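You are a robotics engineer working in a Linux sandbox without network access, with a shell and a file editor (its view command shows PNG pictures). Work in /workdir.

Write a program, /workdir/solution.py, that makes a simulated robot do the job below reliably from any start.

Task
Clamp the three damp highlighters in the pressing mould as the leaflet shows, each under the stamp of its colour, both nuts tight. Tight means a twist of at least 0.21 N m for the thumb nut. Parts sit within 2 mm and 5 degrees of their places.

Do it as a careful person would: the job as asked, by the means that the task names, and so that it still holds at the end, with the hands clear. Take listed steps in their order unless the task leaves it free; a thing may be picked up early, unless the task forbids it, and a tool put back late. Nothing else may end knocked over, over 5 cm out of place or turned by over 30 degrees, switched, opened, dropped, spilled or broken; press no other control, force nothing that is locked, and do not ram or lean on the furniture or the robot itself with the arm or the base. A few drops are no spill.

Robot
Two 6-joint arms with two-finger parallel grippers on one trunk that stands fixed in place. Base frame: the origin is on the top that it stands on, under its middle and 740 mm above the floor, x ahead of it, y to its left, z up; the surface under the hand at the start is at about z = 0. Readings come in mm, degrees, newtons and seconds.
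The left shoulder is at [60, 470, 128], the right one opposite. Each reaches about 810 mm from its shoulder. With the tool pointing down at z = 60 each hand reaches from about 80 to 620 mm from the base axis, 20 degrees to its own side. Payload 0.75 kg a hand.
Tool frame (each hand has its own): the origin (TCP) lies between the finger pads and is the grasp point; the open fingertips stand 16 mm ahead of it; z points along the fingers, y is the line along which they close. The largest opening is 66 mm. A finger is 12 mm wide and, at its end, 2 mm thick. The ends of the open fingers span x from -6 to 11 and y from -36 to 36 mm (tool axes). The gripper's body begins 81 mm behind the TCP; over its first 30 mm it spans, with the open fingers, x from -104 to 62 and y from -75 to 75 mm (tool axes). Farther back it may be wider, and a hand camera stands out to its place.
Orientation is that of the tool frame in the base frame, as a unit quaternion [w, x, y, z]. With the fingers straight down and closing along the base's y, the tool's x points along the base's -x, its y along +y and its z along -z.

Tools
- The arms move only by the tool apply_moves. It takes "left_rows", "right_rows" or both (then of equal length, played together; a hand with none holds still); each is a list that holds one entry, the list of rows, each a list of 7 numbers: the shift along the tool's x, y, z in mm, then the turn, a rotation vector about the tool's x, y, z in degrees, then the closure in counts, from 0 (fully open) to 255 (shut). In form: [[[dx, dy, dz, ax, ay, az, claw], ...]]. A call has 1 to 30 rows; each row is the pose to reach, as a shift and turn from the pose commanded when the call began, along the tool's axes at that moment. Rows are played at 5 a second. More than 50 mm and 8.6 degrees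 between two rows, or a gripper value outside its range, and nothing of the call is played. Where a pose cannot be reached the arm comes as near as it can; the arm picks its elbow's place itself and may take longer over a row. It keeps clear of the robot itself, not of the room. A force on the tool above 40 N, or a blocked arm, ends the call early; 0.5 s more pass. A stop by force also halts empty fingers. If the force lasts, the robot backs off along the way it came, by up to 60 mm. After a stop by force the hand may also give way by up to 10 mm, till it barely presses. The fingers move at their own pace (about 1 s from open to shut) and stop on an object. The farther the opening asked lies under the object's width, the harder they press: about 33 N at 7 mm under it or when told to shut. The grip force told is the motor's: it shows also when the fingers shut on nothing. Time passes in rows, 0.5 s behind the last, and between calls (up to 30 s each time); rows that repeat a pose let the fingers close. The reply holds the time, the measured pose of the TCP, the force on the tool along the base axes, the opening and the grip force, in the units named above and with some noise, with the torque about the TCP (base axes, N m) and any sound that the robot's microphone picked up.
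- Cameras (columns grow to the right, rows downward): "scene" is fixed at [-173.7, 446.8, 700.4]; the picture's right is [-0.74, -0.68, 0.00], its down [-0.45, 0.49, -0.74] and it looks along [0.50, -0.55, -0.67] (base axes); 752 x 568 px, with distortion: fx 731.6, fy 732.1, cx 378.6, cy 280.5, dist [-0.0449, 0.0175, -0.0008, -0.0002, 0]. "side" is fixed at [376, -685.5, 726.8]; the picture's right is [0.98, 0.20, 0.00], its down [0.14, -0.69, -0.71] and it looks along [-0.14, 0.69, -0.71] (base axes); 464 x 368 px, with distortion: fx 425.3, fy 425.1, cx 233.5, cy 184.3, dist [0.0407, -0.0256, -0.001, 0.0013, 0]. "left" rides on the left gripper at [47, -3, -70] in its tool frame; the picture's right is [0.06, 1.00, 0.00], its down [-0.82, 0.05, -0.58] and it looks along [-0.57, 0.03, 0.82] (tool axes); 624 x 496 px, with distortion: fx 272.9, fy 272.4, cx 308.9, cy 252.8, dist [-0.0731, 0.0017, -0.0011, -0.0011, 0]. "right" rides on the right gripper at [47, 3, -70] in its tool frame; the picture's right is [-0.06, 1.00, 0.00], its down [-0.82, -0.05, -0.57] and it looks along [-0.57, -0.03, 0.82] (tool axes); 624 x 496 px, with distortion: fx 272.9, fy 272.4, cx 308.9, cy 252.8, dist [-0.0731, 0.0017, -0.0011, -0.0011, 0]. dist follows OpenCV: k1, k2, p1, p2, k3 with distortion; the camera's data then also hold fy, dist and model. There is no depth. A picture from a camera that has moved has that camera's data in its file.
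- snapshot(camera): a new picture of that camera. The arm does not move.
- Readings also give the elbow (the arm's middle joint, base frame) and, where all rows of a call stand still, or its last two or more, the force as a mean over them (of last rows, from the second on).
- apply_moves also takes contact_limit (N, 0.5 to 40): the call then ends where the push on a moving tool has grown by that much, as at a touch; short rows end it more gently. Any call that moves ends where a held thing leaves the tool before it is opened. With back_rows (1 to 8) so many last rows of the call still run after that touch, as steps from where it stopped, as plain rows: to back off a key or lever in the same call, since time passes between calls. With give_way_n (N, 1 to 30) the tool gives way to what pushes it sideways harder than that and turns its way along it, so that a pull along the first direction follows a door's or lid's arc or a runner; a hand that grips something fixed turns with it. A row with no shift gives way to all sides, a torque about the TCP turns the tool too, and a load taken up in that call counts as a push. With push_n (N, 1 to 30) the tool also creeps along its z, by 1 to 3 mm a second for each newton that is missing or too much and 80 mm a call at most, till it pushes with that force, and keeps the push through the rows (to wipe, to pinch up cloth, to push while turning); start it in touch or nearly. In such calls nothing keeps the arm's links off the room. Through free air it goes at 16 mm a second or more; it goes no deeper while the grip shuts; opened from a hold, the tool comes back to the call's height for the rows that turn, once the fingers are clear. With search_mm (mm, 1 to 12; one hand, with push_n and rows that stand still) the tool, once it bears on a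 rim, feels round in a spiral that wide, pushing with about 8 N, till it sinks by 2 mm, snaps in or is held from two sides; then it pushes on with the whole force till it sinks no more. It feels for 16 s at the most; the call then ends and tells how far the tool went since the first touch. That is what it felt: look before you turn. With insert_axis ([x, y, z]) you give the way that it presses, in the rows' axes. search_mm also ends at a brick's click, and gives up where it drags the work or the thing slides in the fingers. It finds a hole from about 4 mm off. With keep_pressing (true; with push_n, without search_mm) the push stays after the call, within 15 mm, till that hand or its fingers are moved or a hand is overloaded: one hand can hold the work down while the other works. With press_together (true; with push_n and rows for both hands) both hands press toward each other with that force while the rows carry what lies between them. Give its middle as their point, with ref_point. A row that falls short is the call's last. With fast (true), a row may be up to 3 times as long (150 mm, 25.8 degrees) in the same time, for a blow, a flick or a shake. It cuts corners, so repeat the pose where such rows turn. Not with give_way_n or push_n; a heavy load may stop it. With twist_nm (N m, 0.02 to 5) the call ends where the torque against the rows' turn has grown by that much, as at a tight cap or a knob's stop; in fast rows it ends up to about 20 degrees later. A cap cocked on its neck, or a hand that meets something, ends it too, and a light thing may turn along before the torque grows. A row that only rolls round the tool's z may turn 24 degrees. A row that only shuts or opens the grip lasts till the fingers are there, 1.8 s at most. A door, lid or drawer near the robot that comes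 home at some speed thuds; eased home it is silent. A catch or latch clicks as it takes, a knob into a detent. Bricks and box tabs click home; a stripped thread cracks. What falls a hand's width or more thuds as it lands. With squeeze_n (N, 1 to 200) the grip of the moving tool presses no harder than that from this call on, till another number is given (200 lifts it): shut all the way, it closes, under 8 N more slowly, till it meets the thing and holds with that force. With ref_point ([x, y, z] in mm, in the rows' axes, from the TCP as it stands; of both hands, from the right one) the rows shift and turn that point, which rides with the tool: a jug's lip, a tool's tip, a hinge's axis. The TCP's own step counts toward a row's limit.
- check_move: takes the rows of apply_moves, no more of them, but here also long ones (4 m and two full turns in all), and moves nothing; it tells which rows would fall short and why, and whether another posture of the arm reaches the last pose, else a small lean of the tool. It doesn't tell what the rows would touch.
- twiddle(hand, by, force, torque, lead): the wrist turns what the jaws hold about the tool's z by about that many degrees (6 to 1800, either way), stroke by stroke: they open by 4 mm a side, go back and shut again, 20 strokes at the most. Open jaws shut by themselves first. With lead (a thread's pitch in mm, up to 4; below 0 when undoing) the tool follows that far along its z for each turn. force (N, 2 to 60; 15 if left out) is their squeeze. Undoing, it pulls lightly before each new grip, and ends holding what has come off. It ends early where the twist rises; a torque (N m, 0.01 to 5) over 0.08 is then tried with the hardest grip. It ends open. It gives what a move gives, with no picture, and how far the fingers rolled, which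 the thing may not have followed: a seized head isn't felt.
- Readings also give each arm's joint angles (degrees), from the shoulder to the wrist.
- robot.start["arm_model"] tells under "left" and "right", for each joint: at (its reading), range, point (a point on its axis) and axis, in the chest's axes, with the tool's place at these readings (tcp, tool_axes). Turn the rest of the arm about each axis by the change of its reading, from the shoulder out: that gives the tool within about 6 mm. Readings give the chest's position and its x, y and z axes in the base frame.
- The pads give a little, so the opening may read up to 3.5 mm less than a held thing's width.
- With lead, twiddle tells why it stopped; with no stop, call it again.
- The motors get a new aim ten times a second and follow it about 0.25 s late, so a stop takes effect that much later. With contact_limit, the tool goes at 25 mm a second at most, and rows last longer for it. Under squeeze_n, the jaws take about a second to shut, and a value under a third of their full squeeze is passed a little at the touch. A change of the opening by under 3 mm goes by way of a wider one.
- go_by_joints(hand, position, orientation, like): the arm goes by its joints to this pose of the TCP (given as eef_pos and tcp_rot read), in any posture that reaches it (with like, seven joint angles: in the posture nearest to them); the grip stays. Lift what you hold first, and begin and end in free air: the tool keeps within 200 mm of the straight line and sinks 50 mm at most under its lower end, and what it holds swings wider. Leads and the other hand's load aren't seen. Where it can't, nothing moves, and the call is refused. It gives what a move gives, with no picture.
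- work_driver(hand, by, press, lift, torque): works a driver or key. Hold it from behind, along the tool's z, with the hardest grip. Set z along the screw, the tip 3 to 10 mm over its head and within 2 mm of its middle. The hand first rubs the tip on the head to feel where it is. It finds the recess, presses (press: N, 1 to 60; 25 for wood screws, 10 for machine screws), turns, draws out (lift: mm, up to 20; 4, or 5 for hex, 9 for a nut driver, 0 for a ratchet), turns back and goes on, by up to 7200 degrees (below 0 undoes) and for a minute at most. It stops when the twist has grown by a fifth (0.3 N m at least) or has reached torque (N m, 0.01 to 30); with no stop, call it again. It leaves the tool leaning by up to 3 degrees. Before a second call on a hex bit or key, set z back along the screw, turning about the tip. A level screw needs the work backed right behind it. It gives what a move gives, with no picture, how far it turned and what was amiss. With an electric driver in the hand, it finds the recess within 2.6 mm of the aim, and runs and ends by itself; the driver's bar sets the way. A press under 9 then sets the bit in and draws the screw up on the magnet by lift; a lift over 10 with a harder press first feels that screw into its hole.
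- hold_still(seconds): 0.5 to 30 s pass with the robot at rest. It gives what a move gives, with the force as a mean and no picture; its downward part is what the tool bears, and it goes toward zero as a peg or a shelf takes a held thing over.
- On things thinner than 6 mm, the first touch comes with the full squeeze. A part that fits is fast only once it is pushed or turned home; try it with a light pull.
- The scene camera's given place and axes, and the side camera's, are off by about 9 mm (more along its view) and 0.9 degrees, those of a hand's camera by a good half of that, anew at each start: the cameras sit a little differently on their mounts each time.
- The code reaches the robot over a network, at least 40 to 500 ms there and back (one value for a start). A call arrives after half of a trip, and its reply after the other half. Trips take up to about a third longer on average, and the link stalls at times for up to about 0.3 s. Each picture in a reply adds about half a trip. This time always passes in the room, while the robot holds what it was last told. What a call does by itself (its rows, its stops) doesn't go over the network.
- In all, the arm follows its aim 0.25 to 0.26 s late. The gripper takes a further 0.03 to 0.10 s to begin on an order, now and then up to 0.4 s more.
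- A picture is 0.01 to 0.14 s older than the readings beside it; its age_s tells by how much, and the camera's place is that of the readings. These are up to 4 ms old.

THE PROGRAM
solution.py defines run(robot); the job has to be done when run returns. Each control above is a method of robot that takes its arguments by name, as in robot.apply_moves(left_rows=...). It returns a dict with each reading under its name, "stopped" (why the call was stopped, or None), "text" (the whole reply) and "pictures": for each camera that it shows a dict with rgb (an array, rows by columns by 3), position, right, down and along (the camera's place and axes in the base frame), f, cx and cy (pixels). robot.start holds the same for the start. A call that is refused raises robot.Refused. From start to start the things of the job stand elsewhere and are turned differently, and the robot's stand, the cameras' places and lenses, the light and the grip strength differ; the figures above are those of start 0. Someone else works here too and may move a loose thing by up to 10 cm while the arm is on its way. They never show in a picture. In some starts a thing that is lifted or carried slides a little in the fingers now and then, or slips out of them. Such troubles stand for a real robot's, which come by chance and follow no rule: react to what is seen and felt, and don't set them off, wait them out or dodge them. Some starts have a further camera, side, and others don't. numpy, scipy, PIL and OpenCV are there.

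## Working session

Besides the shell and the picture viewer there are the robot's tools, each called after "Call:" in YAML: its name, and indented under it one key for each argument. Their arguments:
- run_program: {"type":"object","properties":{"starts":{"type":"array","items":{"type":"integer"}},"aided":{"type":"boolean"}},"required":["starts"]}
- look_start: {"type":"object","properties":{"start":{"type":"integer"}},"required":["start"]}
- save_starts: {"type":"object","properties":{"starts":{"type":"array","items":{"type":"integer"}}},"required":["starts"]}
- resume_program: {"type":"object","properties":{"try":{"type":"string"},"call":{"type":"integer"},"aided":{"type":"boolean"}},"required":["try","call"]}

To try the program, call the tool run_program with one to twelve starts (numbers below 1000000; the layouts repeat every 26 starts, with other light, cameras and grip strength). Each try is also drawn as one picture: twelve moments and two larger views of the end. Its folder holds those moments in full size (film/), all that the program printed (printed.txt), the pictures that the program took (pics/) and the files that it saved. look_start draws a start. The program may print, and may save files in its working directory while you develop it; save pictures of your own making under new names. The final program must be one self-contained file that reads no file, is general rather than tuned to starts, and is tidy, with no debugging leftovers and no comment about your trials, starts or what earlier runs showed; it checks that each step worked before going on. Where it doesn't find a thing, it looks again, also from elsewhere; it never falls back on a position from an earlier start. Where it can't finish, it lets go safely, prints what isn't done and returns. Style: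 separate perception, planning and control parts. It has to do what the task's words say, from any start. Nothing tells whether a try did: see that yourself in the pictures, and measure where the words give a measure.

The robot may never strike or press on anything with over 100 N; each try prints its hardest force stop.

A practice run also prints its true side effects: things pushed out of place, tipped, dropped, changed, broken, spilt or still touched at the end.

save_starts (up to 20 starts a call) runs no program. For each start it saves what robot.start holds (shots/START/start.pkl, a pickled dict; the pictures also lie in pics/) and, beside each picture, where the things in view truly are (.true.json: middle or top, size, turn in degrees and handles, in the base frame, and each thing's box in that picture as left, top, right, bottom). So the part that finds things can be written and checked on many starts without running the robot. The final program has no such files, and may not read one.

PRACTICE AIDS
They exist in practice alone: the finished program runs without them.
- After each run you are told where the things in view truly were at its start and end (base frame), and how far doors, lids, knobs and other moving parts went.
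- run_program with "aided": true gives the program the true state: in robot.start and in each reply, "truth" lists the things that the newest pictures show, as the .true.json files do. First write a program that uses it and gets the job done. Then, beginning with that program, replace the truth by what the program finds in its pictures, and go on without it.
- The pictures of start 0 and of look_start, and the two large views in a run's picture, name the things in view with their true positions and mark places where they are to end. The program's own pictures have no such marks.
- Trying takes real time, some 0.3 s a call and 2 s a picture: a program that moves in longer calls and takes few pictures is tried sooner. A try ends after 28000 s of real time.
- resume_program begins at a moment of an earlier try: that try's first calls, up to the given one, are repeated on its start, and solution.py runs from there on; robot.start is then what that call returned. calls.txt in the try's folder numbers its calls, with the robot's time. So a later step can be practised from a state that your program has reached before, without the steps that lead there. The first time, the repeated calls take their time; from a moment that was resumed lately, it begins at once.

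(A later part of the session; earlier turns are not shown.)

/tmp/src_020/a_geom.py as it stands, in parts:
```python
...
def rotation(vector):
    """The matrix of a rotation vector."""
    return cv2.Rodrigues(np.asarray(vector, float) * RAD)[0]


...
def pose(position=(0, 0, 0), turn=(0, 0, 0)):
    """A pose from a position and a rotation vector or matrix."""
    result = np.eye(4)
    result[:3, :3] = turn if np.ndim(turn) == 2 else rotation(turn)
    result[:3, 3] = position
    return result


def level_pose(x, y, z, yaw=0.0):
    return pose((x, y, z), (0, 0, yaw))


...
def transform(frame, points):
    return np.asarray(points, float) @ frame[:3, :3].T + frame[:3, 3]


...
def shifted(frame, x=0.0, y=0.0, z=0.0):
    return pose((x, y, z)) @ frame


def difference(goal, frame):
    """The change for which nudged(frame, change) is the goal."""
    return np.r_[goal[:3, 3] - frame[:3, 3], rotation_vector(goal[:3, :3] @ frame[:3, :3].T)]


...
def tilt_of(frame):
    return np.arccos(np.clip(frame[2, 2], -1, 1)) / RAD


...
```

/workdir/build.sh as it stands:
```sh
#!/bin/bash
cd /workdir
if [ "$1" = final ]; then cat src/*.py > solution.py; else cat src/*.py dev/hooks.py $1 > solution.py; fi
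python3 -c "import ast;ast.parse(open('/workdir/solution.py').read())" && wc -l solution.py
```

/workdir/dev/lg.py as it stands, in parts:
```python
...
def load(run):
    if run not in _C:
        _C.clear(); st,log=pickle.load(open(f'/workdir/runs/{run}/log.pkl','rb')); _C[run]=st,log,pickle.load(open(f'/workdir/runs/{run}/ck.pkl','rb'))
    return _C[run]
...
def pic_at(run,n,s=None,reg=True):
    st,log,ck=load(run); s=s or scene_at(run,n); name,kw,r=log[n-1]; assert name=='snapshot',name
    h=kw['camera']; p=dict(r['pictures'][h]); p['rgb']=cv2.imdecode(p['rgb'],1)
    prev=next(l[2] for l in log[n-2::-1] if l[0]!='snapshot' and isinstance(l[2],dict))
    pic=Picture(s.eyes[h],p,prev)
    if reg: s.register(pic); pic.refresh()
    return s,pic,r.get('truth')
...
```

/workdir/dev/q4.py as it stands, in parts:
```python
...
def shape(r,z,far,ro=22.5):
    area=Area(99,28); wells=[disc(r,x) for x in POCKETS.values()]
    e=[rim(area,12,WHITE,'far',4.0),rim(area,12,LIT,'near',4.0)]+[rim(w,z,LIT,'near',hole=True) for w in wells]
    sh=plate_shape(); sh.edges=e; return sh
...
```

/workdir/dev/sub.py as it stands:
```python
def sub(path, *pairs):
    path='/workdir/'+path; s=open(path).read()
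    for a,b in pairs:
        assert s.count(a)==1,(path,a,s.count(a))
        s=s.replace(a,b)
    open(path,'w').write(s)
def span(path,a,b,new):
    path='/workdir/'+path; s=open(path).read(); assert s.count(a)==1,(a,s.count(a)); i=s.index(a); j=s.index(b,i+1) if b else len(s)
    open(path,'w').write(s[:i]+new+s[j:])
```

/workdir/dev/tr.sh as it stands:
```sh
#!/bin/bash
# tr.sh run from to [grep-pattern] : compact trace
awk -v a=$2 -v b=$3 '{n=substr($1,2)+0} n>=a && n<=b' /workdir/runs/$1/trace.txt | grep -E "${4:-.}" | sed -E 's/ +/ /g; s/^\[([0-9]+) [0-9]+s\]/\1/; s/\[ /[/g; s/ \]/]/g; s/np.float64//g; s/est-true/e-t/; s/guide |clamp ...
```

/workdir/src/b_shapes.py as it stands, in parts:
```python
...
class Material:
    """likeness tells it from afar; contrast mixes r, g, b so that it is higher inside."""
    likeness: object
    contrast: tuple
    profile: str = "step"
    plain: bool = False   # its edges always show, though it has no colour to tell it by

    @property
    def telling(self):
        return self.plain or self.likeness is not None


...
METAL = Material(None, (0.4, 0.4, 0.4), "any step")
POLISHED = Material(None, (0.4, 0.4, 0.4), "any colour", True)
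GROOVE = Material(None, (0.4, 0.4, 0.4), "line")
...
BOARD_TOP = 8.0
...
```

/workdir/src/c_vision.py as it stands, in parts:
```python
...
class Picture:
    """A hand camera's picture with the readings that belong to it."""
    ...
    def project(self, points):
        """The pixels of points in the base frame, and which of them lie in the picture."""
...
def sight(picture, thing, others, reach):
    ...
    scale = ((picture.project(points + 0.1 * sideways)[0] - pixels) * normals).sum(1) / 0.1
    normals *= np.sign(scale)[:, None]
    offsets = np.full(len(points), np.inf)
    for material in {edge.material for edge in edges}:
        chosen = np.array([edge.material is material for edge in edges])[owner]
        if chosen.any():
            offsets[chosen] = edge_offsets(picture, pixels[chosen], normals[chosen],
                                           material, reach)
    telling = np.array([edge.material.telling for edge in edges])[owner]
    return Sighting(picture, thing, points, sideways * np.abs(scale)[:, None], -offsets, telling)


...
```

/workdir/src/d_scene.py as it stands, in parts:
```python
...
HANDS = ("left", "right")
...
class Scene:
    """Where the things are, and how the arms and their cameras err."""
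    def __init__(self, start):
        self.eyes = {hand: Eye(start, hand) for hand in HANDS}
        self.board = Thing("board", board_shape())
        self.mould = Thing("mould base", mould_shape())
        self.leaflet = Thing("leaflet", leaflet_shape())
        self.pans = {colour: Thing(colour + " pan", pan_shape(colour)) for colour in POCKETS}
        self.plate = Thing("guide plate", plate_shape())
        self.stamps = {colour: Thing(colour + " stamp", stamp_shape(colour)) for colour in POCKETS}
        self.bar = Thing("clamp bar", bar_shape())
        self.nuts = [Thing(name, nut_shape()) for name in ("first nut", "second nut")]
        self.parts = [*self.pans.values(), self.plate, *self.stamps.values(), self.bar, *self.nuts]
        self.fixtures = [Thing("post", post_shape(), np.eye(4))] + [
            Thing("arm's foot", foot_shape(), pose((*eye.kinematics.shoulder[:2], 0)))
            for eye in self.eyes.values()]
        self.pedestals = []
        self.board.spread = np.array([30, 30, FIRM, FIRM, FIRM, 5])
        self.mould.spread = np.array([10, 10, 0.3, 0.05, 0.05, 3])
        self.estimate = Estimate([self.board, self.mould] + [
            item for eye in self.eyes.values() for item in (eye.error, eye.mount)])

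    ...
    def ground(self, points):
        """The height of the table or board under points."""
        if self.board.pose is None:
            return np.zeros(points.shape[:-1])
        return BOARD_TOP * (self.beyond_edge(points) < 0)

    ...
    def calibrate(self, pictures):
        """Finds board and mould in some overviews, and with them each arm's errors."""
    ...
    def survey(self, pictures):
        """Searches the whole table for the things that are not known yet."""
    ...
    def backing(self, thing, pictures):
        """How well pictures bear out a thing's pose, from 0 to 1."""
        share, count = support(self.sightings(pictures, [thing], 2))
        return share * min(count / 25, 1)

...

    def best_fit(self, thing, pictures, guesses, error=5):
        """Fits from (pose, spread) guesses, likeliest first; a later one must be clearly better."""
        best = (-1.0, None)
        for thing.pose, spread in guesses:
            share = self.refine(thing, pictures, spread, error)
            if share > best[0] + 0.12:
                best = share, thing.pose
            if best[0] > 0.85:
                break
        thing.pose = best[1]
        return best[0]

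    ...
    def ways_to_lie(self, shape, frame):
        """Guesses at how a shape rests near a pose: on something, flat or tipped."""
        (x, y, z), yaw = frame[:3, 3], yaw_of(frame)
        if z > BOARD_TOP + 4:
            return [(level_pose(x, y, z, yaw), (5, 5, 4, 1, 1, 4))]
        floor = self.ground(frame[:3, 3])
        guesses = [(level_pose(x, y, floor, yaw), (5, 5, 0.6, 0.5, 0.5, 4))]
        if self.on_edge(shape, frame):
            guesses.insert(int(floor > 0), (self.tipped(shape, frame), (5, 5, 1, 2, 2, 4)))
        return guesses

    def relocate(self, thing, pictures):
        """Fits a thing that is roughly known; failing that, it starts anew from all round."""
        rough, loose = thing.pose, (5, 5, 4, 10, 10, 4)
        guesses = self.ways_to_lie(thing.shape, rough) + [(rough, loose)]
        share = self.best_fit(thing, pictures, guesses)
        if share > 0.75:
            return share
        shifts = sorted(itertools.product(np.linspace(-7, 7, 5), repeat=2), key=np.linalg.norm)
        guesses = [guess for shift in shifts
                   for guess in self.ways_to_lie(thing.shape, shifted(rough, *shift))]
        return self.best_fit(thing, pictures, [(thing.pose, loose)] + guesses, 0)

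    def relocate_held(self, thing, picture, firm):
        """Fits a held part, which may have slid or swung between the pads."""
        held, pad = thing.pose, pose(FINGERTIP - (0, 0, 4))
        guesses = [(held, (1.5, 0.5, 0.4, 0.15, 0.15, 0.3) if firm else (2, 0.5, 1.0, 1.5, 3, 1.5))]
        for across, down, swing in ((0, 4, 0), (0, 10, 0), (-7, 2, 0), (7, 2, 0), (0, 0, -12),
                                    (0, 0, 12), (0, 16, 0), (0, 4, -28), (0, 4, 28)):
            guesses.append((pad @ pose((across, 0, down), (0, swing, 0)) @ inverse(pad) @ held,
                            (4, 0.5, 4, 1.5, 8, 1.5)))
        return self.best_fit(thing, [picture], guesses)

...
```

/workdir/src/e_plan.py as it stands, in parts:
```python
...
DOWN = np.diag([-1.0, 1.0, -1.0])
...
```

```bash
cd /workdir; cat > dev/r2.py <<'E'
exec(open('/workdir/dev/lg.py').read())
import re
big=[];N=0
for run in sys.argv[1:]:
    tr=open(f'/workdir/runs/{run}/trace.txt').read().split('\n'); A=[];B=[]
    for l in tr:
        m=re.match(r'\[(\d+) \d+s\]  held (\w+) stamp ([\d.]+) \[(.*?)\] yaw (\S+) tilt \[(.*?)\]',l)
        if m:
            s,pic,T=pic_at(run,int(m[1])); t=s.stamps[m[2]]; t.holder=pic.eye.hand; tl=np.array(m[6].split(),float)
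            t.pose=P=pose(turn=DOWN)@pose(np.array(m[4].split(),float),rotation((-tl[1],tl[0],0))@rotation((0,0,float(m[5]))))
            b=s.relocate_held(t,pic,True); d=difference(t.pose,P); N+=1
            if np.abs(d[:3]).max()>0.5 or np.abs(d[3:5]).max()>1: print(run[-3:],m[1],m[3],round(b,2),d)
print(N)
E
python3 dev/r2.py 019_start104 019_start105 019_start106 019_start108 019_start110 020_start109 020_start111 020_start119 020_start115 020_start120 020_start107
```

```text
106 153 1.00 0.96 [ 1.59  0.16  3.48 -0.68 11.63  0.13]
106 155 1.00 0.9 [ 1.66  0.13  3.69 -0.43 12.22  0.08]
106 179 0.97 0.9 [ 1.44  0.17  3.87 -0.78 11.8   0.13]
106 181 0.97 0.9 [ 1.33  0.12  4.11 -0.55 11.75  0.11]
106 206 0.93 0.91 [ 0.89  0.2   3.24 -0.54  8.6   0.07]
106 208 0.83 0.84 [ 2.8  -0.38  3.4   0.56 15.2  -0.09]
108 215 1.00 0.96 [ 1.36 -0.1   3.14 -0.94  9.98  0.21]
108 217 1.00 0.98 [ 1.43 -0.16  3.49 -0.71 11.    0.18]
110 165 1.00 0.98 [ 2.55 -0.13  3.09 -1.09 14.74  0.1 ]
109 175 0.97 0.9 [ 0.84 -0.16  2.48 -0.54  8.82  0.1 ]
111 150 0.97 0.96 [ 1.01  0.09  2.58 -0.75  9.08  0.08]
119 213 1.00 0.92 [ 1.33  0.12  2.55 -1.05  9.6   0.21]
115 135 1.00 0.98 [ 1.43  0.21  3.45 -0.58 10.81  0.1 ]
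115 161 1.00 0.96 [ 1.35  0.15  3.77 -0.42 10.74  0.06]
120 156 0.97 0.88 [ 1.79  0.16  3.   -0.68 11.4   0.13]
120 158 1.00 0.9 [ 1.58  0.26  3.47 -0.55 11.61  0.09]
120 193 0.93 0.96 [ 1.24  0.3   3.43 -0.41 10.4   0.07]
120 195 0.97 0.9 [ 1.42  0.4   3.43 -0.54 11.13  0.13]
107 160 0.93 0.92 [-0.11  0.3   2.48 -0.34  4.94  0.03]
140
```

```bash
cd /workdir; python3 - <<'E'
exec(open('/workdir/dev/sub.py').read())
sub('src/b_shapes.py',
('''    plain: bool = False   # its edges always show, though it has no colour to tell it by

    @property
    def telling(self):
        return self.plain or self.likeness is not None
''','''    plain: bool = False   # it has no colour to tell it by, but stands out where it lies loose

    def tells(self, loose):
        """Whether its edges count when a fit is judged."""
        return self.likeness is not None or (self.plain and loose)
'''),
('(0.4, 0.4, 0.4), "any colour", True)','(0.4, 0.4, 0.4), "any step", True)'))
sub('src/c_vision.py',('edge.material.telling for edge in edges','edge.material.tells(not thing.holder) for edge in edges'))
E
python3 dev/r2.py 019_start106 019_start108 019_start110 020_start109 020_start111 020_start119 020_start115 020_start120 020_start107
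python3 dev/r1.py '\w+ stamp' 020_start116 020_start118 019_start104 019_start105 019_start106 019_start108 020_start119 020_start115 020_start120 020_start111 020_start109| sed 's/ stamp//' | awk -F'|' '{m=1; for(i=2;i<=4;i++){split($i,a," "); if(a[1]<m)m=a[1]} n++; if(m<0.85) print} END{print n}'
python3 dev/r1.py '\w+ nut|clamp bar|guide plate|\w+ pan' 019_start104 019_start105 019_start107 019_start108 019_start110 020_start120 | awk -F'|' '{m=1; for(i=2;i<=4;i++){split($i,a," "); if(a[1]<m)m=a[1]} n++; if(m<0.85 || $1 !~ /tt 0/) print} END{print n}'
```

```text
113
116 129 gold tt 17 old 0.62 | 0.86 [2, -3, 1] t18 | 0.86 [2, -3, 1] t18 | 0.84 [2, -3, 1] t18
116 145 gold tt 17 old 0.6 | 0.80 [2, -2, 1] t17 | 0.79 [2, -2, 0] t16 | 0.85 [2, -2, 0] t17
104 177 rose tt 20 old 0.94 | 0.93 [1, -1, 1] t20 | 0.81 [0, 0, 1] t17 | 0.92 [1, -1, 2] t20
106 169 rose tt 14 old 0.92 | 0.90 [-4, -1, 2] t13 | 0.74 [-3, 0, -2] t10 | 0.90 [-4, -1, 2] t13
115 122 gold tt 0 old 0.93 | 0.96 [-1, 0, -1] t1 | 0.77 [2, 1, -2] t13 | 0.97 [-1, 0, -1] t1
66
104 85 bronze pan tt 11 old 1.0 | 1.00 [1, 0, -1] t10 | 1.00 [1, 0, -1] t10 | 1.00 [1, 0, -1] t9
104 87 bronze pan tt 11 old 1.0 | 1.00 [1, 0, 0] t10 | 1.00 [1, 0, 0] t10 | 1.00 [1, 0, 0] t10
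105 345 second nut tt 10 old 0.98 | 1.00 [0, 0, 0] t7 | 0.93 [1, -1, 3] t22 | 1.00 [1, 0, 0] t11
105 347 second nut tt 10 old 0.99 | 0.98 [0, 0, 0] t10 | 1.00 [0, 0, 0] t9 | 0.98 [0, 0, -1] t10
107 249 clamp bar tt 4 old 1.0 | 1.00 [0, -1, -1] t4 | 1.00 [0, -1, -1] t4 | 1.00 [0, -1, -1] t4
107 251 clamp bar tt 2 old 0.51 | 0.93 [1, -1, 0] t2 | 1.00 [0, -1, 0] t2 | 0.90 [1, -1, 0] t2
110 199 clamp bar tt 4 old 1.0 | 1.00 [-2, 1, 0] t4 | 1.00 [-2, 1, 0] t4 | 1.00 [-2, 1, 0] t4
110 201 clamp bar tt 4 old 1.0 | 0.99 [-2, 1, -1] t4 | 1.00 [-2, 1, -1] t4 | 0.99 [-2, 1, -1] t4
82
```

```bash
cd /workdir; python3 - <<'E'
exec(open('/workdir/dev/sub.py').read())
sub('src/d_scene.py',
('''    def best_fit(self, thing, pictures, guesses, error=5):
        """Fits from (pose, spread) guesses, likeliest first; a later one must be clearly better."""
        best = (-1.0, None)
        for thing.pose, spread in guesses:
            share''','''    def best_fit(self, thing, pictures, guesses, error=5, best=(-1.0, None)):
        """Fits from (pose, spread) guesses, likeliest first; a later one must be clearly better."""
        for thing.pose, spread in guesses:
            if best[0] > 0.85:
                break
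            share'''),
('''                best = share, thing.pose
            if best[0] > 0.85:
                break
''','''                best = share, thing.pose
'''))
span('src/d_scene.py','    def relocate(self','    def relocate_held','''    def relocate(self, thing, pictures):
        """Fits a thing that is roughly known; failing that, it starts anew from all round."""
        rough = thing.pose
        guesses = self.ways_to_lie(thing.shape, rough) + [(rough, (5, 5, 4, 10, 10, 4))]
        share = self.best_fit(thing, pictures, guesses)
        shifts = sorted(itertools.product(np.linspace(-7, 7, 5), repeat=2), key=np.linalg.norm)
        guesses = (guess for shift in shifts
                   for guess in self.ways_to_lie(thing.shape, shifted(rough, *shift)))
        return self.best_fit(thing, pictures, guesses, 0, (share, thing.pose))

''')
E
python3 dev/r1.py '\w+ stamp' 020_start116 020_start118 019_start104 019_start106 020_start115 | sed 's/ stamp//' | awk -F'|' '{m=1; for(i=2;i<=4;i++){split($i,a," "); if(a[1]<m)m=a[1]} n++; if(m<0.85) print} END{print n}'
cat > dev/r3.py <<'E'
# redo the survey on logged overviews
exec(open('/workdir/dev/lg.py').read())
SH={}
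_of=Scene.find
def nf(s,t,plan,*a):
    r=_of(s,t,plan,*a)
    if r: SH[t.name]=s.backing(t,[p for p in plan.pictures if p.project(transform(t.pose,[(0,0,5)]))[1][0]] or plan.pictures)
    return r
Scene.find=nf
for run in sys.argv[1:]:
    st,log,ck=load(run); s=Scene(st); t0=time.time(); SH.clear()
    pics=[Picture(s.eyes[h],st['pictures'][h],st) for h in HANDS]+[pic_at(run,n,s,False)[1] for n in range(1,15) if log[n-1][0]=='snapshot']
    ok=s.calibrate(pics); s.survey(pics); T=[x for x in st['truth'] if 'centre' in x]
    off=np.r_[s.mould.pose[:2,3]-[m for m in T if m['name']=='mould base'][0]['centre'][:2],0]; out=[]
    for t in s.parts:
        if t.pose is None: out.append(t.name+' NONE'); continue
        c=transform(t.pose,(0,0,t.shape.height/2))-off; L=[x for x in T if t.name.replace('first ','').replace('second ','') in x['name']]
        if not L: continue
        x=min(L,key=lambda x:np.linalg.norm(c-x['centre'])); e=c-x['centre']
        if np.abs(e).max()>4 or SH[t.name]<0.8 or abs(tilt_of(t.pose)-x['tilt'])>5: out.append(f"{t.name} {SH[t.name]:.2f} {e.round()} t{tilt_of(t.pose):.0f}/{x['tilt']}")
    print(run[-3:],ok,s.leaflet.pose is not None,f'{time.time()-t0:.0f}s',out)
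E
export OMP_NUM_THREADS=1; R=$(cd runs; ls -d 019_* 020_* 018_*); set -- $R; (python3 dev/r3.py ${@:1:9} > /tmp/d1.txt & python3 dev/r3.py ${@:10} > /tmp/d2.txt; wait); cat /tmp/d1.txt /tmp/d2.txt
```

```text
116 129 gold tt 17 old 0.62 | 0.86 [2, -3, 1] t18 | 0.86 [2, -3, 1] t18 | 0.84 [2, -3, 1] t18
116 145 gold tt 17 old 0.6 | 0.80 [2, -2, 1] t17 | 0.79 [2, -2, 0] t16 | 0.85 [2, -2, 0] t17
104 177 rose tt 20 old 0.94 | 0.93 [1, -1, 1] t20 | 0.81 [0, 0, 1] t17 | 0.51 [2, 2, 1] t23
106 167 rose tt 14 old 0.98 | 0.60 [2, -2, -3] t19 | 0.92 [-4, -1, 2] t13 | 0.92 [-4, -1, 2] t13
30
t10 True True 12s []
t13 True True 14s ['bronze stamp 0.78 [-1.  1.  1.] t19/18', 'clamp bar 0.88 [-1.  2. -5.] t11/21']
rt8 True True 14s []
rt9 True True 12s []
104 True True 17s ['rose stamp 0.77 [1. 1. 0.] t24/20']
105 True True 12s []
106 True True 14s []
107 True True 13s []
108 True True 13s []
110 True True 12s []
107 True True 12s []
109 True True 12s ['gold stamp 0.81 [ 0. -1.  0.] t6/0']
111 True True 14s ['gold stamp 0.88 [-5. -2.  0.] t3/0']
115 True True 12s []
116 True True 14s ['gold stamp 0.78 [ 1. -2.  0.] t18/17']
118 True True 12s []
119 True True 13s []
120 True True 12s []
```

```bash
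cd /workdir; python3 - <<'E'
exec(open('/workdir/dev/sub.py').read())
sub('src/d_scene.py',('''        if z > BOARD_TOP + 4:
            return [(level_pose(x, y, z, yaw), (5, 5, 4, 1, 1, 4))]
        floor = self.ground(frame[:3, 3])
        guesses = [(level_pose(x, y, floor, yaw), (5, 5, 0.6, 0.5, 0.5, 4))]
''','''        floor = self.ground(frame[:3, 3])
        if z > BOARD_TOP + 4:
            guesses = [(level_pose(x, y, z, yaw), (5, 5, 4, 1, 1, 4))]
        else:
            guesses = [(level_pose(x, y, floor, yaw), (5, 5, 0.6, 0.5, 0.5, 4))]
'''))
E
W=170 dev/tr.sh 020_start119 30 100 'choose|SETB|held|SEATED|STEP' | head -30;  W=170 dev/tr.sh 020_start119 225 275 'choose|SETB|held|SEATED|STEP|find|reloc|reply'
```

```text
37 SEATED gold pan True ([0.46, -0.22], 'in mould [-52.4 0.2 13.3]', (0.7)) | true rel [0. 52. -20.] tilt 0
37 === STEP 1 rose pan cpu 14.52
37 choose rose pan left lean 8 spot None
49 held rose pan 1.00 [-3. 0.2 -22.4] yaw 0.3 tilt [6.7 -0.7] w 42.70 | e-t [2.7 -1.2 -0.4] ttilt 0 tz [28.0, 36.0]
49 SETBACK the rose pan cannot be put there as it is held
51 held rose pan 1.00 [-3. 0.2 -22.6] yaw 0.3 tilt [6.8 -0.8] w 42.70 | e-t [2.2 -0.7 -0.3] ttilt 1 tz [20.0, 29.0]
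56 choose rose pan left lean 8 spot None
67 held rose pan 1.00 [-2.9 0. -19.3] yaw 0.0 tilt [7.8 0.5] w 43.30 | e-t [2.5 -0.7 -0.2] ttilt 0 tz [21.0, 29.0]
69 held rose pan 1.00 [-2.9 -0. -19.3] yaw 0.0 tilt [8.1 0.5] w 43.30 | e-t [1.8 -0.9 0.1] ttilt 1 tz [39.0, 47.0]
71 held rose pan 1.00 [-2.9 -0. -19.3] yaw 0.0 tilt [8. 0.5] w 43.30 | e-t [2.2 -0.3 -0.3] ttilt 0 tz [28.0, 37.0]
84 SEATED rose pan True ([0.08, -0.26], 'in mould [0.1 -0. 13.2]', (0.6)) | true rel [0. 0. -20.] tilt 0
84 === STEP 2 bronze pan cpu 19.16
84 choose bronze pan left lean 0 spot [242.4 79.6]
95 held bronze pan 1.00 [-2.4 0.1 -19.3] yaw -0.2 tilt [-0.5 -0.1] w 42.80 | e-t [2.4 -1.2 -0.3] ttilt 1 tz [28.0, 36.0]
97 held bronze pan 1.00 [-2.2 0.2 -19.7] yaw -0.2 tilt [-1. -0.3] w 42.80 | e-t [2. -0.5 -0.8] ttilt 1 tz [21.0, 30.0]
229 SEATED rose stamp True ([0.58, 0.01], 'in mould [0.1 -0.6 21.5]', (0.1)) | true rel [0. 0. -1.] tilt 0
229 === STEP 6 bronze stamp cpu 30.17
229 choose bronze stamp right lean 0 spot None
232 reloc bronze stamp 0.95 [135.5 -95.6 -0.6] yaw 75.0 tilt [-0.1 -0.1] | e-t [1.5 -1.6 -0.6] ttilt 0 tz [0.0, 32.0]
234 reloc bronze stamp 0.98 [135.6 -95.5 -0.5] yaw 75.0 tilt [-0.3 -0.2] | e-t [1.6 -1.6 -0.5] ttilt 0 tz [0.0, 32.0]
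242 held bronze stamp 1.00 [-3.3 0.1 -29.8] yaw 0.1 tilt [-0.2 -0.4] w 20.80 | e-t [1. -1.4 -1.] ttilt 0 tz [12.0, 45.0]
243 SETBACK the bronze stamp has slipped out
247 find bronze stamp (False,) None 
247 find bronze stamp (True,) [347.5 -113.5 27.8] yaw -0.0 tilt [0. -1.] | e-t [2.5 -0.7 -1.2] ttilt 0 tz [29.0, 61.0]
247 choose bronze stamp right lean 0 spot None
250 reloc bronze stamp 0.89 [346.9 -113.7 29.1] yaw 105.0 tilt [-0. -0.2] | e-t [1.9 -0.8 0.1] ttilt 0 tz [29.0, 61.0]
252 reloc bronze stamp 0.88 [347. -113.8 29.6] yaw 105.0 tilt [-0.2 -0.4] | e-t [1.9 -0.9 0.6] ttilt 0 tz [29.0, 61.0]
252 SEATED bronze stamp True ([0.27, -0.01], 'in mould [52.3 -0.1 21.5]', (0.1)) | true rel [0. -53. -1.] tilt 0
252 === STEP 7 bar cpu 32.34
252 choose bar right lean 0 spot None
255 reloc bar 1.00 [247.1 -61.7 8.1] yaw 89.9 tilt [0. 0.] | e-t [2.1 -1.7 0.1] ttilt 0 tz [8.0, 18.0]
257 reloc bar 1.00 [247. -61.7 8.2] yaw 89.9 tilt [0. 0.1] | e-t [2. -1.7 0.2] ttilt 0 tz [8.0, 18.0]
263 held bar 1.00 [-1.9 -0.1 -19.6] yaw -0.0 tilt [-0.1 0.3] w 25.70 | e-t [1.9 -0.2 -0.6] ttilt 0 tz [21.0, 31.0]
265 held bar 1.00 [-1.4 -0.1 -20.1] yaw 0.0 tilt [-0.3 0.2] w 25.70 | e-t [1.9 0.2 -0.1] ttilt 0 tz [96.0, 108.0]
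267 held bar 0.94 [-1.3 -0.1 -20.2] yaw -0.0 tilt [-0.2 0.3] w 25.70 | e-t [1.7 -0.2 0.] ttilt 0 tz [90.0, 101.0]
270 held bar 0.99 [-1.6 -0.1 -20.2] yaw -0.0 tilt [0.2 0.3] w 25.70 | e-t [1.7 -0.6 -0.5] ttilt 1 tz [78.0, 91.0]
```

```bash
cd /workdir; awk 'length>100{print FILENAME": "FNR": "length}' src/*.py; ./build.sh
```

```text
2211 solution.py
```

Call:
run_program:
  starts: [116,118,121,122,123,124,125,126,127,128,129]
  aided: true

```text
start 116: the program ran to its end; ended at 800 s after 552 calls; force stops 0; side effects: none; picture: runs/021_start116/film.png
truly, at the start (base frame, mm): damp gold pan middle [380.0, 168.0, 19.0], turned 90.0 degrees; gold stamp middle [150.0, -204.0, 21.0], turned -169.0 degrees; damp rose pan middle [220.0, 168.0, 19.0], turned 90.0 degrees; rose stamp middle [391.0, -150.0, 24.0], turned 3.0 degrees; damp bronze pan middle [300.0, 168.0, 19.0], turned 90.0 degrees; bronze stamp middle [171.0, -278.0, 24.0], turned -51.0 degrees; guide plate middle [400.0, -10.0, 14.0], turned -90.0 degrees; clamp bar middle [195.0, -10.0, 13.0], turned -90.0 degrees; thumb nut middle [382.0, -260.0, 17.0], turned -10.0 degrees; thumb nut middle [302.0, -269.0, 17.0], turned -155.0 degrees; mould base middle [295.0, -10.0, 46.0], turned -90.0 degrees; grey work board middle [300.0, -10.0, 8.0], turned -90.0 degrees; mould leaflet middle [560.0, -24.0, 133.0], turned -88.0 degrees; white wash cloth middle [255.0, -442.0, 19.0]
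truly, at the end (base frame, mm): damp gold pan middle [295.0, 42.0, 25.0], turned 91.0 degrees; gold stamp middle [296.0, 43.0, 45.0], turned -171.0 degrees; damp rose pan middle [295.0, -10.0, 25.0], turned 121.0 degrees; rose stamp middle [295.0, -10.0, 45.0], turned 80.0 degrees; damp bronze pan middle [295.0, -62.0, 25.0], turned 121.0 degrees; bronze stamp middle [297.0, -62.0, 45.0], turned 10.0 degrees; guide plate middle [295.0, -9.0, 30.0], turned -90.0 degrees; clamp bar middle [295.0, -10.0, 66.0], turned -90.0 degrees; thumb nut middle [295.0, -97.0, 80.0], turned 113.0 degrees; thumb nut middle [295.0, 77.0, 80.0], turned -160.0 degrees; white wash cloth middle [255.0, -442.0, 19.0]; mould base middle [295.0, -10.0, 46.0], turned -90.0 degrees; grey work board middle [300.0, -10.0, 8.0], turned -90.0 degrees; white tray middle [75.0, -662.0, 18.0], turned -90.0 degrees
Done: the mould is clamped.

start 118: the program ran to its end; ended at 797 s after 540 calls; force stops 0; side effects: none; picture: runs/021_start118/film.png
truly, at the start (base frame, mm): damp gold pan middle [380.0, 168.0, 19.0], turned 90.0 degrees; gold stamp middle [149.0, -171.0, 21.0], turned -113.0 degrees; damp rose pan middle [220.0, 168.0, 19.0], turned 90.0 degrees; rose stamp middle [395.0, -349.0, 16.0], turned 4.0 degrees; damp bronze pan middle [300.0, 168.0, 19.0], turned 90.0 degrees; bronze stamp middle [220.0, -182.0, 24.0], turned 90.0 degrees; guide plate middle [400.0, -10.0, 14.0], turned -90.0 degrees; clamp bar middle [115.0, 86.0, 5.0], turned 107.0 degrees; thumb nut middle [264.0, -328.0, 9.0], turned -111.0 degrees; thumb nut middle [202.0, -249.0, 17.0], turned -35.0 degrees; mould base middle [295.0, -10.0, 46.0], turned -90.0 degrees; grey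 work board middle [300.0, -10.0, 8.0], turned -90.0 degrees; mould leaflet middle [562.0, -18.0, 133.0], turned -91.0 degrees; white wash cloth middle [255.0, -442.0, 19.0]
truly, at the end (base frame, mm): damp gold pan middle [295.0, 42.0, 25.0], turned 75.0 degrees; gold stamp middle [296.0, 42.0, 45.0], turned 124.0 degrees; damp rose pan middle [295.0, -10.0, 25.0], turned 31.0 degrees; rose stamp middle [295.0, -8.0, 45.0], turned 65.0 degrees; damp bronze pan middle [295.0, -61.0, 25.0], turned 30.0 degrees; bronze stamp middle [296.0, -60.0, 45.0], turned 151.0 degrees; guide plate middle [295.0, -9.0, 30.0], turned -90.0 degrees; clamp bar middle [295.0, -9.0, 66.0], turned 90.0 degrees; thumb nut middle [295.0, -97.0, 80.0], turned 106.0 degrees; thumb nut middle [295.0, 77.0, 80.0], turned -71.0 degrees; white wash cloth middle [255.0, -442.0, 19.0]; mould base middle [295.0, -10.0, 46.0], turned -90.0 degrees; grey work board middle [300.0, -10.0, 8.0], turned -90.0 degrees; white tray middle [75.0, -662.0, 18.0], turned -90.0 degrees
Done: the mould is clamped.

start 121: the program ran to its end; ended at 1199 s after 701 calls; force stops 0; side effects: none; picture: runs/021_start121/film.png
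truly, at the start (base frame, mm): damp gold pan middle [430.0, 118.0, 19.0], turned 90.0 degrees; gold stamp middle [112.0, -183.0, 16.0], turned -11.0 degrees; damp rose pan middle [270.0, 118.0, 19.0], turned 90.0 degrees; rose stamp middle [266.0, -215.0, 24.0], turned 120.0 degrees; damp bronze pan middle [350.0, 118.0, 19.0], turned 90.0 degrees; bronze stamp middle [336.0, -214.0, 24.0], turned 11.0 degrees; guide plate middle [450.0, -60.0, 14.0], turned -90.0 degrees; clamp bar middle [194.0, -28.0, 11.0], turned 105.0 degrees; thumb nut middle [266.0, -146.0, 17.0], turned -1.0 degrees; thumb nut middle [435.0, -316.0, 17.0], turned -121.0 degrees; mould base middle [345.0, -60.0, 46.0], turned -90.0 degrees; grey work board middle [350.0, -60.0, 8.0], turned -90.0 degrees; mould leaflet middle [615.0, -60.0, 133.0], turned -90.0 degrees; white wash cloth middle [305.0, -492.0, 19.0]
truly, at the end (base frame, mm): damp gold pan middle [345.0, -5.0, 25.0], turned 29.0 degrees; gold stamp middle [345.0, -5.0, 45.0], turned -26.0 degrees; damp rose pan middle [345.0, -57.0, 25.0], turned 30.0 degrees; rose stamp middle [346.0, -56.0, 45.0], turned -165.0 degrees; damp bronze pan middle [345.0, -109.0, 25.0], turned 106.0 degrees; bronze stamp middle [346.0, -109.0, 45.0], turned 26.0 degrees; guide plate middle [345.0, -57.0, 30.0], turned -90.0 degrees; clamp bar middle [345.0, -58.0, 66.0], turned 90.0 degrees; thumb nut middle [345.0, 30.0, 80.0], turned -63.0 degrees; thumb nut middle [345.0, -144.0, 80.0], turned 113.0 degrees; white wash cloth middle [305.0, -492.0, 19.0]; mould base middle [345.0, -57.0, 46.0], turned -90.0 degrees; grey work board middle [350.0, -59.0, 8.0], turned -90.0 degrees; white tray middle [125.0, -712.0, 18.0], turned -90.0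 degrees
the bronze stamp has moved
Done: the mould is clamped.

start 122: the program ran to its end; ended at 799 s after 586 calls; force stops 0; side effects: none; picture: runs/021_start122/film.png
truly, at the start (base frame, mm): damp gold pan middle [380.0, 168.0, 19.0], turned 90.0 degrees; gold stamp middle [402.0, -284.0, 24.0], turned -70.0 degrees; damp rose pan middle [220.0, 168.0, 19.0], turned 90.0 degrees; rose stamp middle [242.0, -326.0, 16.0], turned -116.0 degrees; damp bronze pan middle [300.0, 168.0, 19.0], turned 90.0 degrees; bronze stamp middle [120.0, -79.0, 16.0], turned 16.0 degrees; guide plate middle [400.0, -10.0, 14.0], turned -90.0 degrees; clamp bar middle [101.0, 74.0, 5.0], turned 80.0 degrees; thumb nut middle [82.0, -198.0, 9.0], turned 171.0 degrees; thumb nut middle [346.0, -149.0, 17.0], turned -165.0 degrees; mould base middle [295.0, -10.0, 46.0], turned -90.0 degrees; grey work board middle [300.0, -10.0, 8.0], turned -90.0 degrees; mould leaflet middle [553.0, 37.0, 133.0], turned -90.0 degrees; white wash cloth middle [255.0, -442.0, 19.0]
truly, at the end (base frame, mm): gold stamp middle [293.0, 42.0, 45.0], turned 65.0 degrees; damp rose pan middle [293.0, -10.0, 25.0], turned 75.0 degrees; rose stamp middle [293.0, -9.0, 45.0], turned 4.0 degrees; damp bronze pan middle [294.0, -62.0, 25.0], turned 30.0 degrees; bronze stamp middle [294.0, -61.0, 45.0], turned 32.0 degrees; guide plate middle [294.0, -10.0, 30.0], turned -90.0 degrees; clamp bar middle [294.0, -10.0, 66.0], turned 90.0 degrees; thumb nut middle [294.0, -97.0, 80.0], turned -61.0 degrees; thumb nut middle [293.0, 77.0, 80.0], turned 67.0 degrees; white wash cloth middle [255.0, -442.0, 19.0]; mould base middle [294.0, -10.0, 46.0], turned -90.0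 degrees; grey work board middle [300.0, -10.0, 8.0], turned -90.0 degrees; white tray middle [75.0, -662.0, 18.0], turned -90.0 degrees
Done: the mould is clamped.

start 123: the program ran to its end; ended at 940 s after 701 calls; force stops 0; side effects: none; picture: runs/021_start123/film.png
truly, at the start (base frame, mm): damp gold pan middle [430.0, 118.0, 19.0], turned 90.0 degrees; gold stamp middle [147.0, 14.0, 16.0], turned 36.0 degrees; damp rose pan middle [270.0, 118.0, 19.0], turned 90.0 degrees; rose stamp middle [125.0, -62.0, 16.0], turned -20.0 degrees; damp bronze pan middle [350.0, 118.0, 19.0], turned 90.0 degrees; bronze stamp middle [115.0, -182.0, 16.0], turned 64.0 degrees; guide plate middle [450.0, -60.0, 14.0], turned -90.0 degrees; clamp bar middle [256.0, -80.0, 13.0], turned 82.0 degrees; thumb nut middle [287.0, -358.0, 9.0], turned 16.0 degrees; thumb nut middle [441.0, -193.0, 17.0], turned -82.0 degrees; mould base middle [345.0, -60.0, 46.0], turned -90.0 degrees; grey work board middle [350.0, -60.0, 8.0], turned -90.0 degrees; mould leaflet middle [608.0, -68.0, 133.0], turned -90.0 degrees; white wash cloth middle [305.0, -492.0, 19.0]
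truly, at the end (base frame, mm): damp gold pan middle [345.0, -8.0, 25.0], turned 0.0 degrees; gold stamp middle [346.0, -9.0, 45.0], turned 7.0 degrees; damp rose pan middle [344.0, -60.0, 25.0], turned 105.0 degrees; rose stamp middle [344.0, -59.0, 45.0], turned -5.0 degrees; damp bronze pan middle [344.0, -112.0, 25.0], turned 14.0 degrees; bronze stamp middle [344.0, -112.0, 45.0], turned 35.0 degrees; guide plate middle [345.0, -59.0, 30.0], turned -91.0 degrees; clamp bar middle [344.0, -60.0, 66.0], turned 90.0 degrees; thumb nut middle [345.0, 27.0, 80.0], turned -43.0 degrees; thumb nut middle [343.0, -147.0, 80.0], turned 94.0 degrees; white wash cloth middle [305.0, -492.0, 19.0]; mould base middle [344.0, -60.0, 46.0], turned -91.0 degrees; grey work board middle [350.0, -60.0, 8.0], turned -90.0 degrees; white tray middle [125.0, -712.0, 18.0], turned -90.0 degrees
the first nut was missed
the first nut has shifted in the fingers
Done: the mould is clamped.

start 124: the program ran to its end; ended at 857 s after 592 calls; force stops 0; side effects: none; picture: runs/021_start124/film.png
truly, at the start (base frame, mm): damp gold pan middle [380.0, 168.0, 19.0], turned 90.0 degrees; gold stamp middle [307.0, -237.0, 24.0], turned -92.0 degrees; damp rose pan middle [220.0, 168.0, 19.0], turned 90.0 degrees; rose stamp middle [400.0, -318.0, 16.0], turned 90.0 degrees; damp bronze pan middle [300.0, 168.0, 19.0], turned 90.0 degrees; bronze stamp middle [90.0, 35.0, 16.0], turned -150.0 degrees; guide plate middle [400.0, -10.0, 14.0], turned -90.0 degrees; clamp bar middle [206.0, 4.0, 13.0], turned -100.0 degrees; thumb nut middle [260.0, -152.0, 17.0], turned -153.0 degrees; thumb nut middle [162.0, -188.0, 17.0], turned -108.0 degrees;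 mould base middle [295.0, -10.0, 46.0], turned -90.0 degrees; grey work board middle [300.0, -10.0, 8.0], turned -90.0 degrees; mould leaflet middle [559.0, -14.0, 133.0], turned -89.0 degrees; white wash cloth middle [255.0, -442.0, 19.0]
truly, at the end (base frame, mm): damp gold pan middle [295.0, 42.0, 25.0], turned 90.0 degrees; gold stamp middle [295.0, 42.0, 45.0], turned 42.0 degrees; damp rose pan middle [295.0, -10.0, 25.0], turned 105.0 degrees; rose stamp middle [294.0, -9.0, 45.0], turned 169.0 degrees; damp bronze pan middle [294.0, -61.0, 25.0], turned 74.0 degrees; bronze stamp middle [295.0, -62.0, 45.0], turned -91.0 degrees; guide plate middle [294.0, -10.0, 30.0], turned -90.0 degrees; clamp bar middle [295.0, -10.0, 66.0], turned -90.0 degrees; thumb nut middle [295.0, 77.0, 80.0], turned 135.0 degrees; thumb nut middle [294.0, -97.0, 80.0], turned -49.0 degrees; white wash cloth middle [255.0, -442.0, 19.0]; mould base middle [295.0, -10.0, 46.0], turned -90.0 degrees; grey work board middle [300.0, -10.0, 8.0], turned -90.0 degrees; white tray middle [75.0, -662.0, 18.0], turned -90.0 degrees
the rose stamp has shifted in the fingers
the rose stamp does not lie where it was put
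Done: the mould is clamped.

start 125: the program ran to its end; ended at 882 s after 594 calls; force stops 0; side effects: none; picture: runs/021_start125/film.png
truly, at the start (base frame, mm): damp gold pan middle [380.0, 118.0, 19.0], turned 90.0 degrees; gold stamp middle [170.0, -371.0, 16.0], turned -158.0 degrees; damp rose pan middle [220.0, 118.0, 19.0], turned 90.0 degrees; rose stamp middle [372.0, -420.0, 16.0], turned 99.0 degrees; damp bronze pan middle [300.0, 118.0, 19.0], turned 90.0 degrees; bronze stamp middle [367.0, -207.0, 24.0], turned -30.0 degrees; guide plate middle [116.0, 92.0, 10.0], turned -79.0 degrees; clamp bar middle [195.0, -60.0, 13.0], turned -90.0 degrees; thumb nut middle [305.0, -375.0, 9.0], turned 25.0 degrees; thumb nut middle [410.0, -120.0, 17.0], turned -159.0 degrees; mould base middle [295.0, -60.0, 46.0], turned -90.0 degrees; grey work board middle [300.0, -60.0, 8.0], turned -90.0 degrees; mould leaflet middle [561.0, -90.0, 133.0], turned -89.0 degrees; white wash cloth middle [255.0, -492.0, 19.0]
truly, at the end (base frame, mm): damp gold pan middle [294.0, -8.0, 25.0], turned 29.0 degrees; gold stamp middle [294.0, -8.0, 45.0], turned -129.0 degrees; damp rose pan middle [294.0, -60.0, 25.0], turned 91.0 degrees; rose stamp middle [294.0, -60.0, 45.0], turned 160.0 degrees; damp bronze pan middle [294.0, -112.0, 25.0], turned 74.0 degrees; bronze stamp middle [294.0, -112.0, 45.0], turned 30.0 degrees; guide plate middle [294.0, -60.0, 30.0], turned -90.0 degrees; clamp bar middle [294.0, -61.0, 66.0], turned -90.0 degrees; thumb nut middle [294.0, -147.0, 80.0], turned 149.0 degrees; thumb nut middle [294.0, 27.0, 80.0], turned 162.0 degrees; white wash cloth middle [255.0, -492.0, 19.0]; mould base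 middle [294.0, -60.0, 46.0], turned -90.0 degrees; grey work board middle [300.0, -60.0, 8.0], turned -90.0 degrees; mould leaflet middle [561.0, -90.0, 133.0], turned -89.0 degrees
stopped in row 12 (right hand): the held thing left the tool; the commanded pose is now the measured one
Done: the mould is clamped.

start 126: the program ran to its end; ended at 769 s after 557 calls; force stops 0; side effects: none; picture: runs/021_start126/film.png
truly, at the start (base frame, mm): damp gold pan middle [380.0, 168.0, 19.0], turned 90.0 degrees; gold stamp middle [313.0, -288.0, 24.0], turned 2.0 degrees; damp rose pan middle [220.0, 168.0, 19.0], turned 90.0 degrees; rose stamp middle [424.0, -309.0, 20.0], turned -64.0 degrees; damp bronze pan middle [300.0, 168.0, 19.0], turned 90.0 degrees; bronze stamp middle [189.0, -156.0, 24.0], turned -57.0 degrees; guide plate middle [400.0, -10.0, 14.0], turned -90.0 degrees; clamp bar middle [195.0, -10.0, 13.0], turned -90.0 degrees; thumb nut middle [370.0, -194.0, 17.0], turned 10.0 degrees; thumb nut middle [249.0, -238.0, 17.0], turned 169.0 degrees; mould base middle [295.0, -10.0, 46.0], turned -90.0 degrees; grey work board middle [300.0, -10.0, 8.0], turned -90.0 degrees; mould leaflet middle [562.0, 12.0, 133.0], turned -91.0 degrees; white wash cloth middle [255.0, -442.0, 19.0]
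truly, at the end (base frame, mm): damp gold pan middle [294.0, 41.0, 25.0], turned 30.0 degrees; gold stamp middle [294.0, 41.0, 45.0], turned 137.0 degrees; damp rose pan middle [295.0, -10.0, 25.0], turned 30.0 degrees; rose stamp middle [295.0, -10.0, 45.0], turned -2.0 degrees; damp bronze pan middle [294.0, -63.0, 25.0], turned 16.0 degrees; bronze stamp middle [295.0, -62.0, 45.0], turned -71.0 degrees; guide plate middle [294.0, -10.0, 30.0], turned -90.0 degrees; clamp bar middle [294.0, -11.0, 66.0], turned -90.0 degrees; thumb nut middle [294.0, -98.0, 80.0], turned 152.0 degrees; thumb nut middle [294.0, 76.0, 80.0], turned 154.0 degrees; white wash cloth middle [255.0, -442.0, 19.0]; mould base middle [294.0, -11.0, 46.0], turned -90.0 degrees; grey work board middle [300.0, -11.0, 8.0], turned -90.0 degrees; white tray middle [75.0, -662.0, 18.0], turned -90.0 degrees
Done: the mould is clamped.

start 127: the program ran to its end; ended at 991 s after 659 calls; force stops 0; side effects: none; picture: runs/021_start127/film.png
truly, at the start (base frame, mm): damp gold pan middle [430.0, 168.0, 19.0], turned 90.0 degrees; gold stamp middle [265.0, -18.0, 24.0], turned 104.0 degrees; damp rose pan middle [270.0, 168.0, 19.0], turned 90.0 degrees; rose stamp middle [499.0, -259.0, 21.0], turned -85.0 degrees; damp bronze pan middle [350.0, 168.0, 19.0], turned 90.0 degrees; bronze stamp middle [202.0, 108.0, 22.0], turned 17.0 degrees; guide plate middle [450.0, -10.0, 14.0], turned -90.0 degrees; clamp bar middle [260.0, -315.0, 5.0], turned 179.0 degrees; thumb nut middle [413.0, -346.0, 9.0], turned 72.0 degrees; thumb nut middle [223.0, -83.0, 17.0], turned 50.0 degrees; mould base middle [345.0, -10.0, 46.0], turned -90.0 degrees; grey work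 board middle [350.0, -10.0, 8.0], turned -90.0 degrees; mould leaflet middle [609.0, 8.0, 133.0], turned -90.0 degrees; white wash cloth middle [305.0, -442.0, 19.0]
truly, at the end (base frame, mm): damp gold pan middle [345.0, 41.0, 25.0], turned 58.0 degrees; gold stamp middle [345.0, 42.0, 45.0], turned 100.0 degrees; damp rose pan middle [344.0, -10.0, 25.0], turned 59.0 degrees; rose stamp middle [344.0, -10.0, 45.0], turned -116.0 degrees; damp bronze pan middle [343.0, -62.0, 25.0], turned 44.0 degrees; bronze stamp middle [344.0, -63.0, 45.0], turned 13.0 degrees; guide plate middle [344.0, -11.0, 30.0], turned -91.0 degrees; clamp bar middle [345.0, -10.0, 66.0], turned -91.0 degrees; thumb nut middle [343.0, -97.0, 80.0], turned -163.0 degrees; thumb nut middle [345.0, 76.0, 80.0], turned -37.0 degrees; white wash cloth middle [305.0, -442.0, 19.0]; mould base middle [344.0, -10.0, 46.0], turned -91.0 degrees; white tray middle [125.0, -662.0, 18.0], turned -90.0 degrees; grey work board middle [350.0, -10.0, 8.0], turned -90.0 degrees
the gold stamp has moved
the clamp bar was missed
Done: the mould is clamped.

start 128: the program ran to its end; ended at 839 s after 622 calls; force stops 0; side effects: none; picture: runs/021_start128/film.png
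truly, at the start (base frame, mm): damp gold pan middle [380.0, 168.0, 19.0], turned 90.0 degrees; gold stamp middle [201.0, -165.0, 24.0], turned -109.0 degrees; damp rose pan middle [220.0, 168.0, 19.0], turned 90.0 degrees; rose stamp middle [248.0, -313.0, 16.0], turned 111.0 degrees; damp bronze pan middle [300.0, 168.0, 19.0], turned 90.0 degrees; bronze stamp middle [411.0, -168.0, 24.0], turned 164.0 degrees; guide plate middle [400.0, -10.0, 14.0], turned -90.0 degrees; clamp bar middle [387.0, 255.0, 13.0], turned -5.0 degrees; thumb nut middle [313.0, -210.0, 17.0], turned -6.0 degrees; thumb nut middle [371.0, -344.0, 9.0], turned -160.0 degrees; mould base middle [295.0, -10.0, 46.0], turned -90.0 degrees; grey work board middle [300.0, -10.0, 8.0], turned -90.0 degrees; mould leaflet middle [565.0, -10.0, 133.0], turned -90.0 degrees; white wash cloth middle [255.0, -442.0, 19.0]
truly, at the end (base frame, mm): damp gold pan middle [294.0, 42.0, 25.0], turned 30.0 degrees; gold stamp middle [294.0, 41.0, 45.0], turned -98.0 degrees; damp rose pan middle [293.0, -10.0, 25.0], turned 30.0 degrees; rose stamp middle [294.0, -9.0, 45.0], turned -144.0 degrees; damp bronze pan middle [294.0, -62.0, 25.0], turned 91.0 degrees; bronze stamp middle [294.0, -61.0, 45.0], turned -151.0 degrees; guide plate middle [294.0, -10.0, 30.0], turned -90.0 degrees; clamp bar middle [294.0, -10.0, 66.0], turned -90.0 degrees; thumb nut middle [294.0, -97.0, 80.0], turned 139.0 degrees; thumb nut middle [294.0, 77.0, 80.0], turned -175.0 degrees; white wash cloth middle [255.0, -442.0, 19.0]; mould base middle [294.0, -10.0, 46.0], turned -90.0 degrees; grey work board middle [300.0, -10.0, 8.0], turned -90.0 degrees; white tray middle [75.0, -662.0, 18.0], turned -90.0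 degrees
Done: the mould is clamped.

start 129: the program ran to its end; ended at 938 s after 695 calls; force stops 0; side effects: none; picture: runs/021_start129/film.png
truly, at the start (base frame, mm): damp gold pan middle [430.0, 118.0, 19.0], turned 90.0 degrees; gold stamp middle [473.0, -248.0, 24.0], turned -152.0 degrees; damp rose pan middle [270.0, 118.0, 19.0], turned 90.0 degrees; rose stamp middle [196.0, -240.0, 21.0], turned 148.0 degrees; damp bronze pan middle [350.0, 118.0, 19.0], turned 90.0 degrees; bronze stamp middle [105.0, -20.0, 16.0], turned 45.0 degrees; guide plate middle [450.0, -60.0, 14.0], turned -90.0 degrees; clamp bar middle [245.0, -60.0, 13.0], turned -90.0 degrees; thumb nut middle [270.0, -327.0, 17.0], turned -17.0 degrees; thumb nut middle [294.0, -245.0, 17.0], turned -46.0 degrees; mould base middle [345.0, -60.0, 46.0], turned -90.0 degrees; grey work board middle [350.0, -60.0, 8.0], turned -90.0 degrees; mould leaflet middle [617.0, -47.0, 133.0], turned -90.0 degrees; white wash cloth middle [305.0, -492.0, 19.0]
truly, at the end (base frame, mm): damp gold pan middle [344.0, -8.0, 25.0], turned 46.0 degrees; gold stamp middle [344.0, -8.0, 45.0], turned -91.0 degrees; damp rose pan middle [344.0, -60.0, 25.0], turned 30.0 degrees; rose stamp middle [344.0, -60.0, 45.0], turned -106.0 degrees; damp bronze pan middle [344.0, -112.0, 25.0], turned -14.0 degrees; bronze stamp middle [345.0, -112.0, 45.0], turned 1.0 degrees; guide plate middle [345.0, -60.0, 30.0], turned -90.0 degrees; clamp bar middle [344.0, -61.0, 66.0], turned -90.0 degrees; thumb nut middle [344.0, 27.0, 80.0], turned -10.0 degrees; thumb nut middle [344.0, -147.0, 80.0], turned 73.0 degrees; white wash cloth middle [305.0, -492.0, 19.0]; mould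 base middle [344.0, -60.0, 46.0], turned -90.0 degrees; grey work board middle [350.0, -60.0, 8.0], turned -90.0 degrees; white tray middle [125.0, -712.0, 18.0], turned -90.0 degrees
the rose stamp does not go in
Done: the mould is clamped.
```

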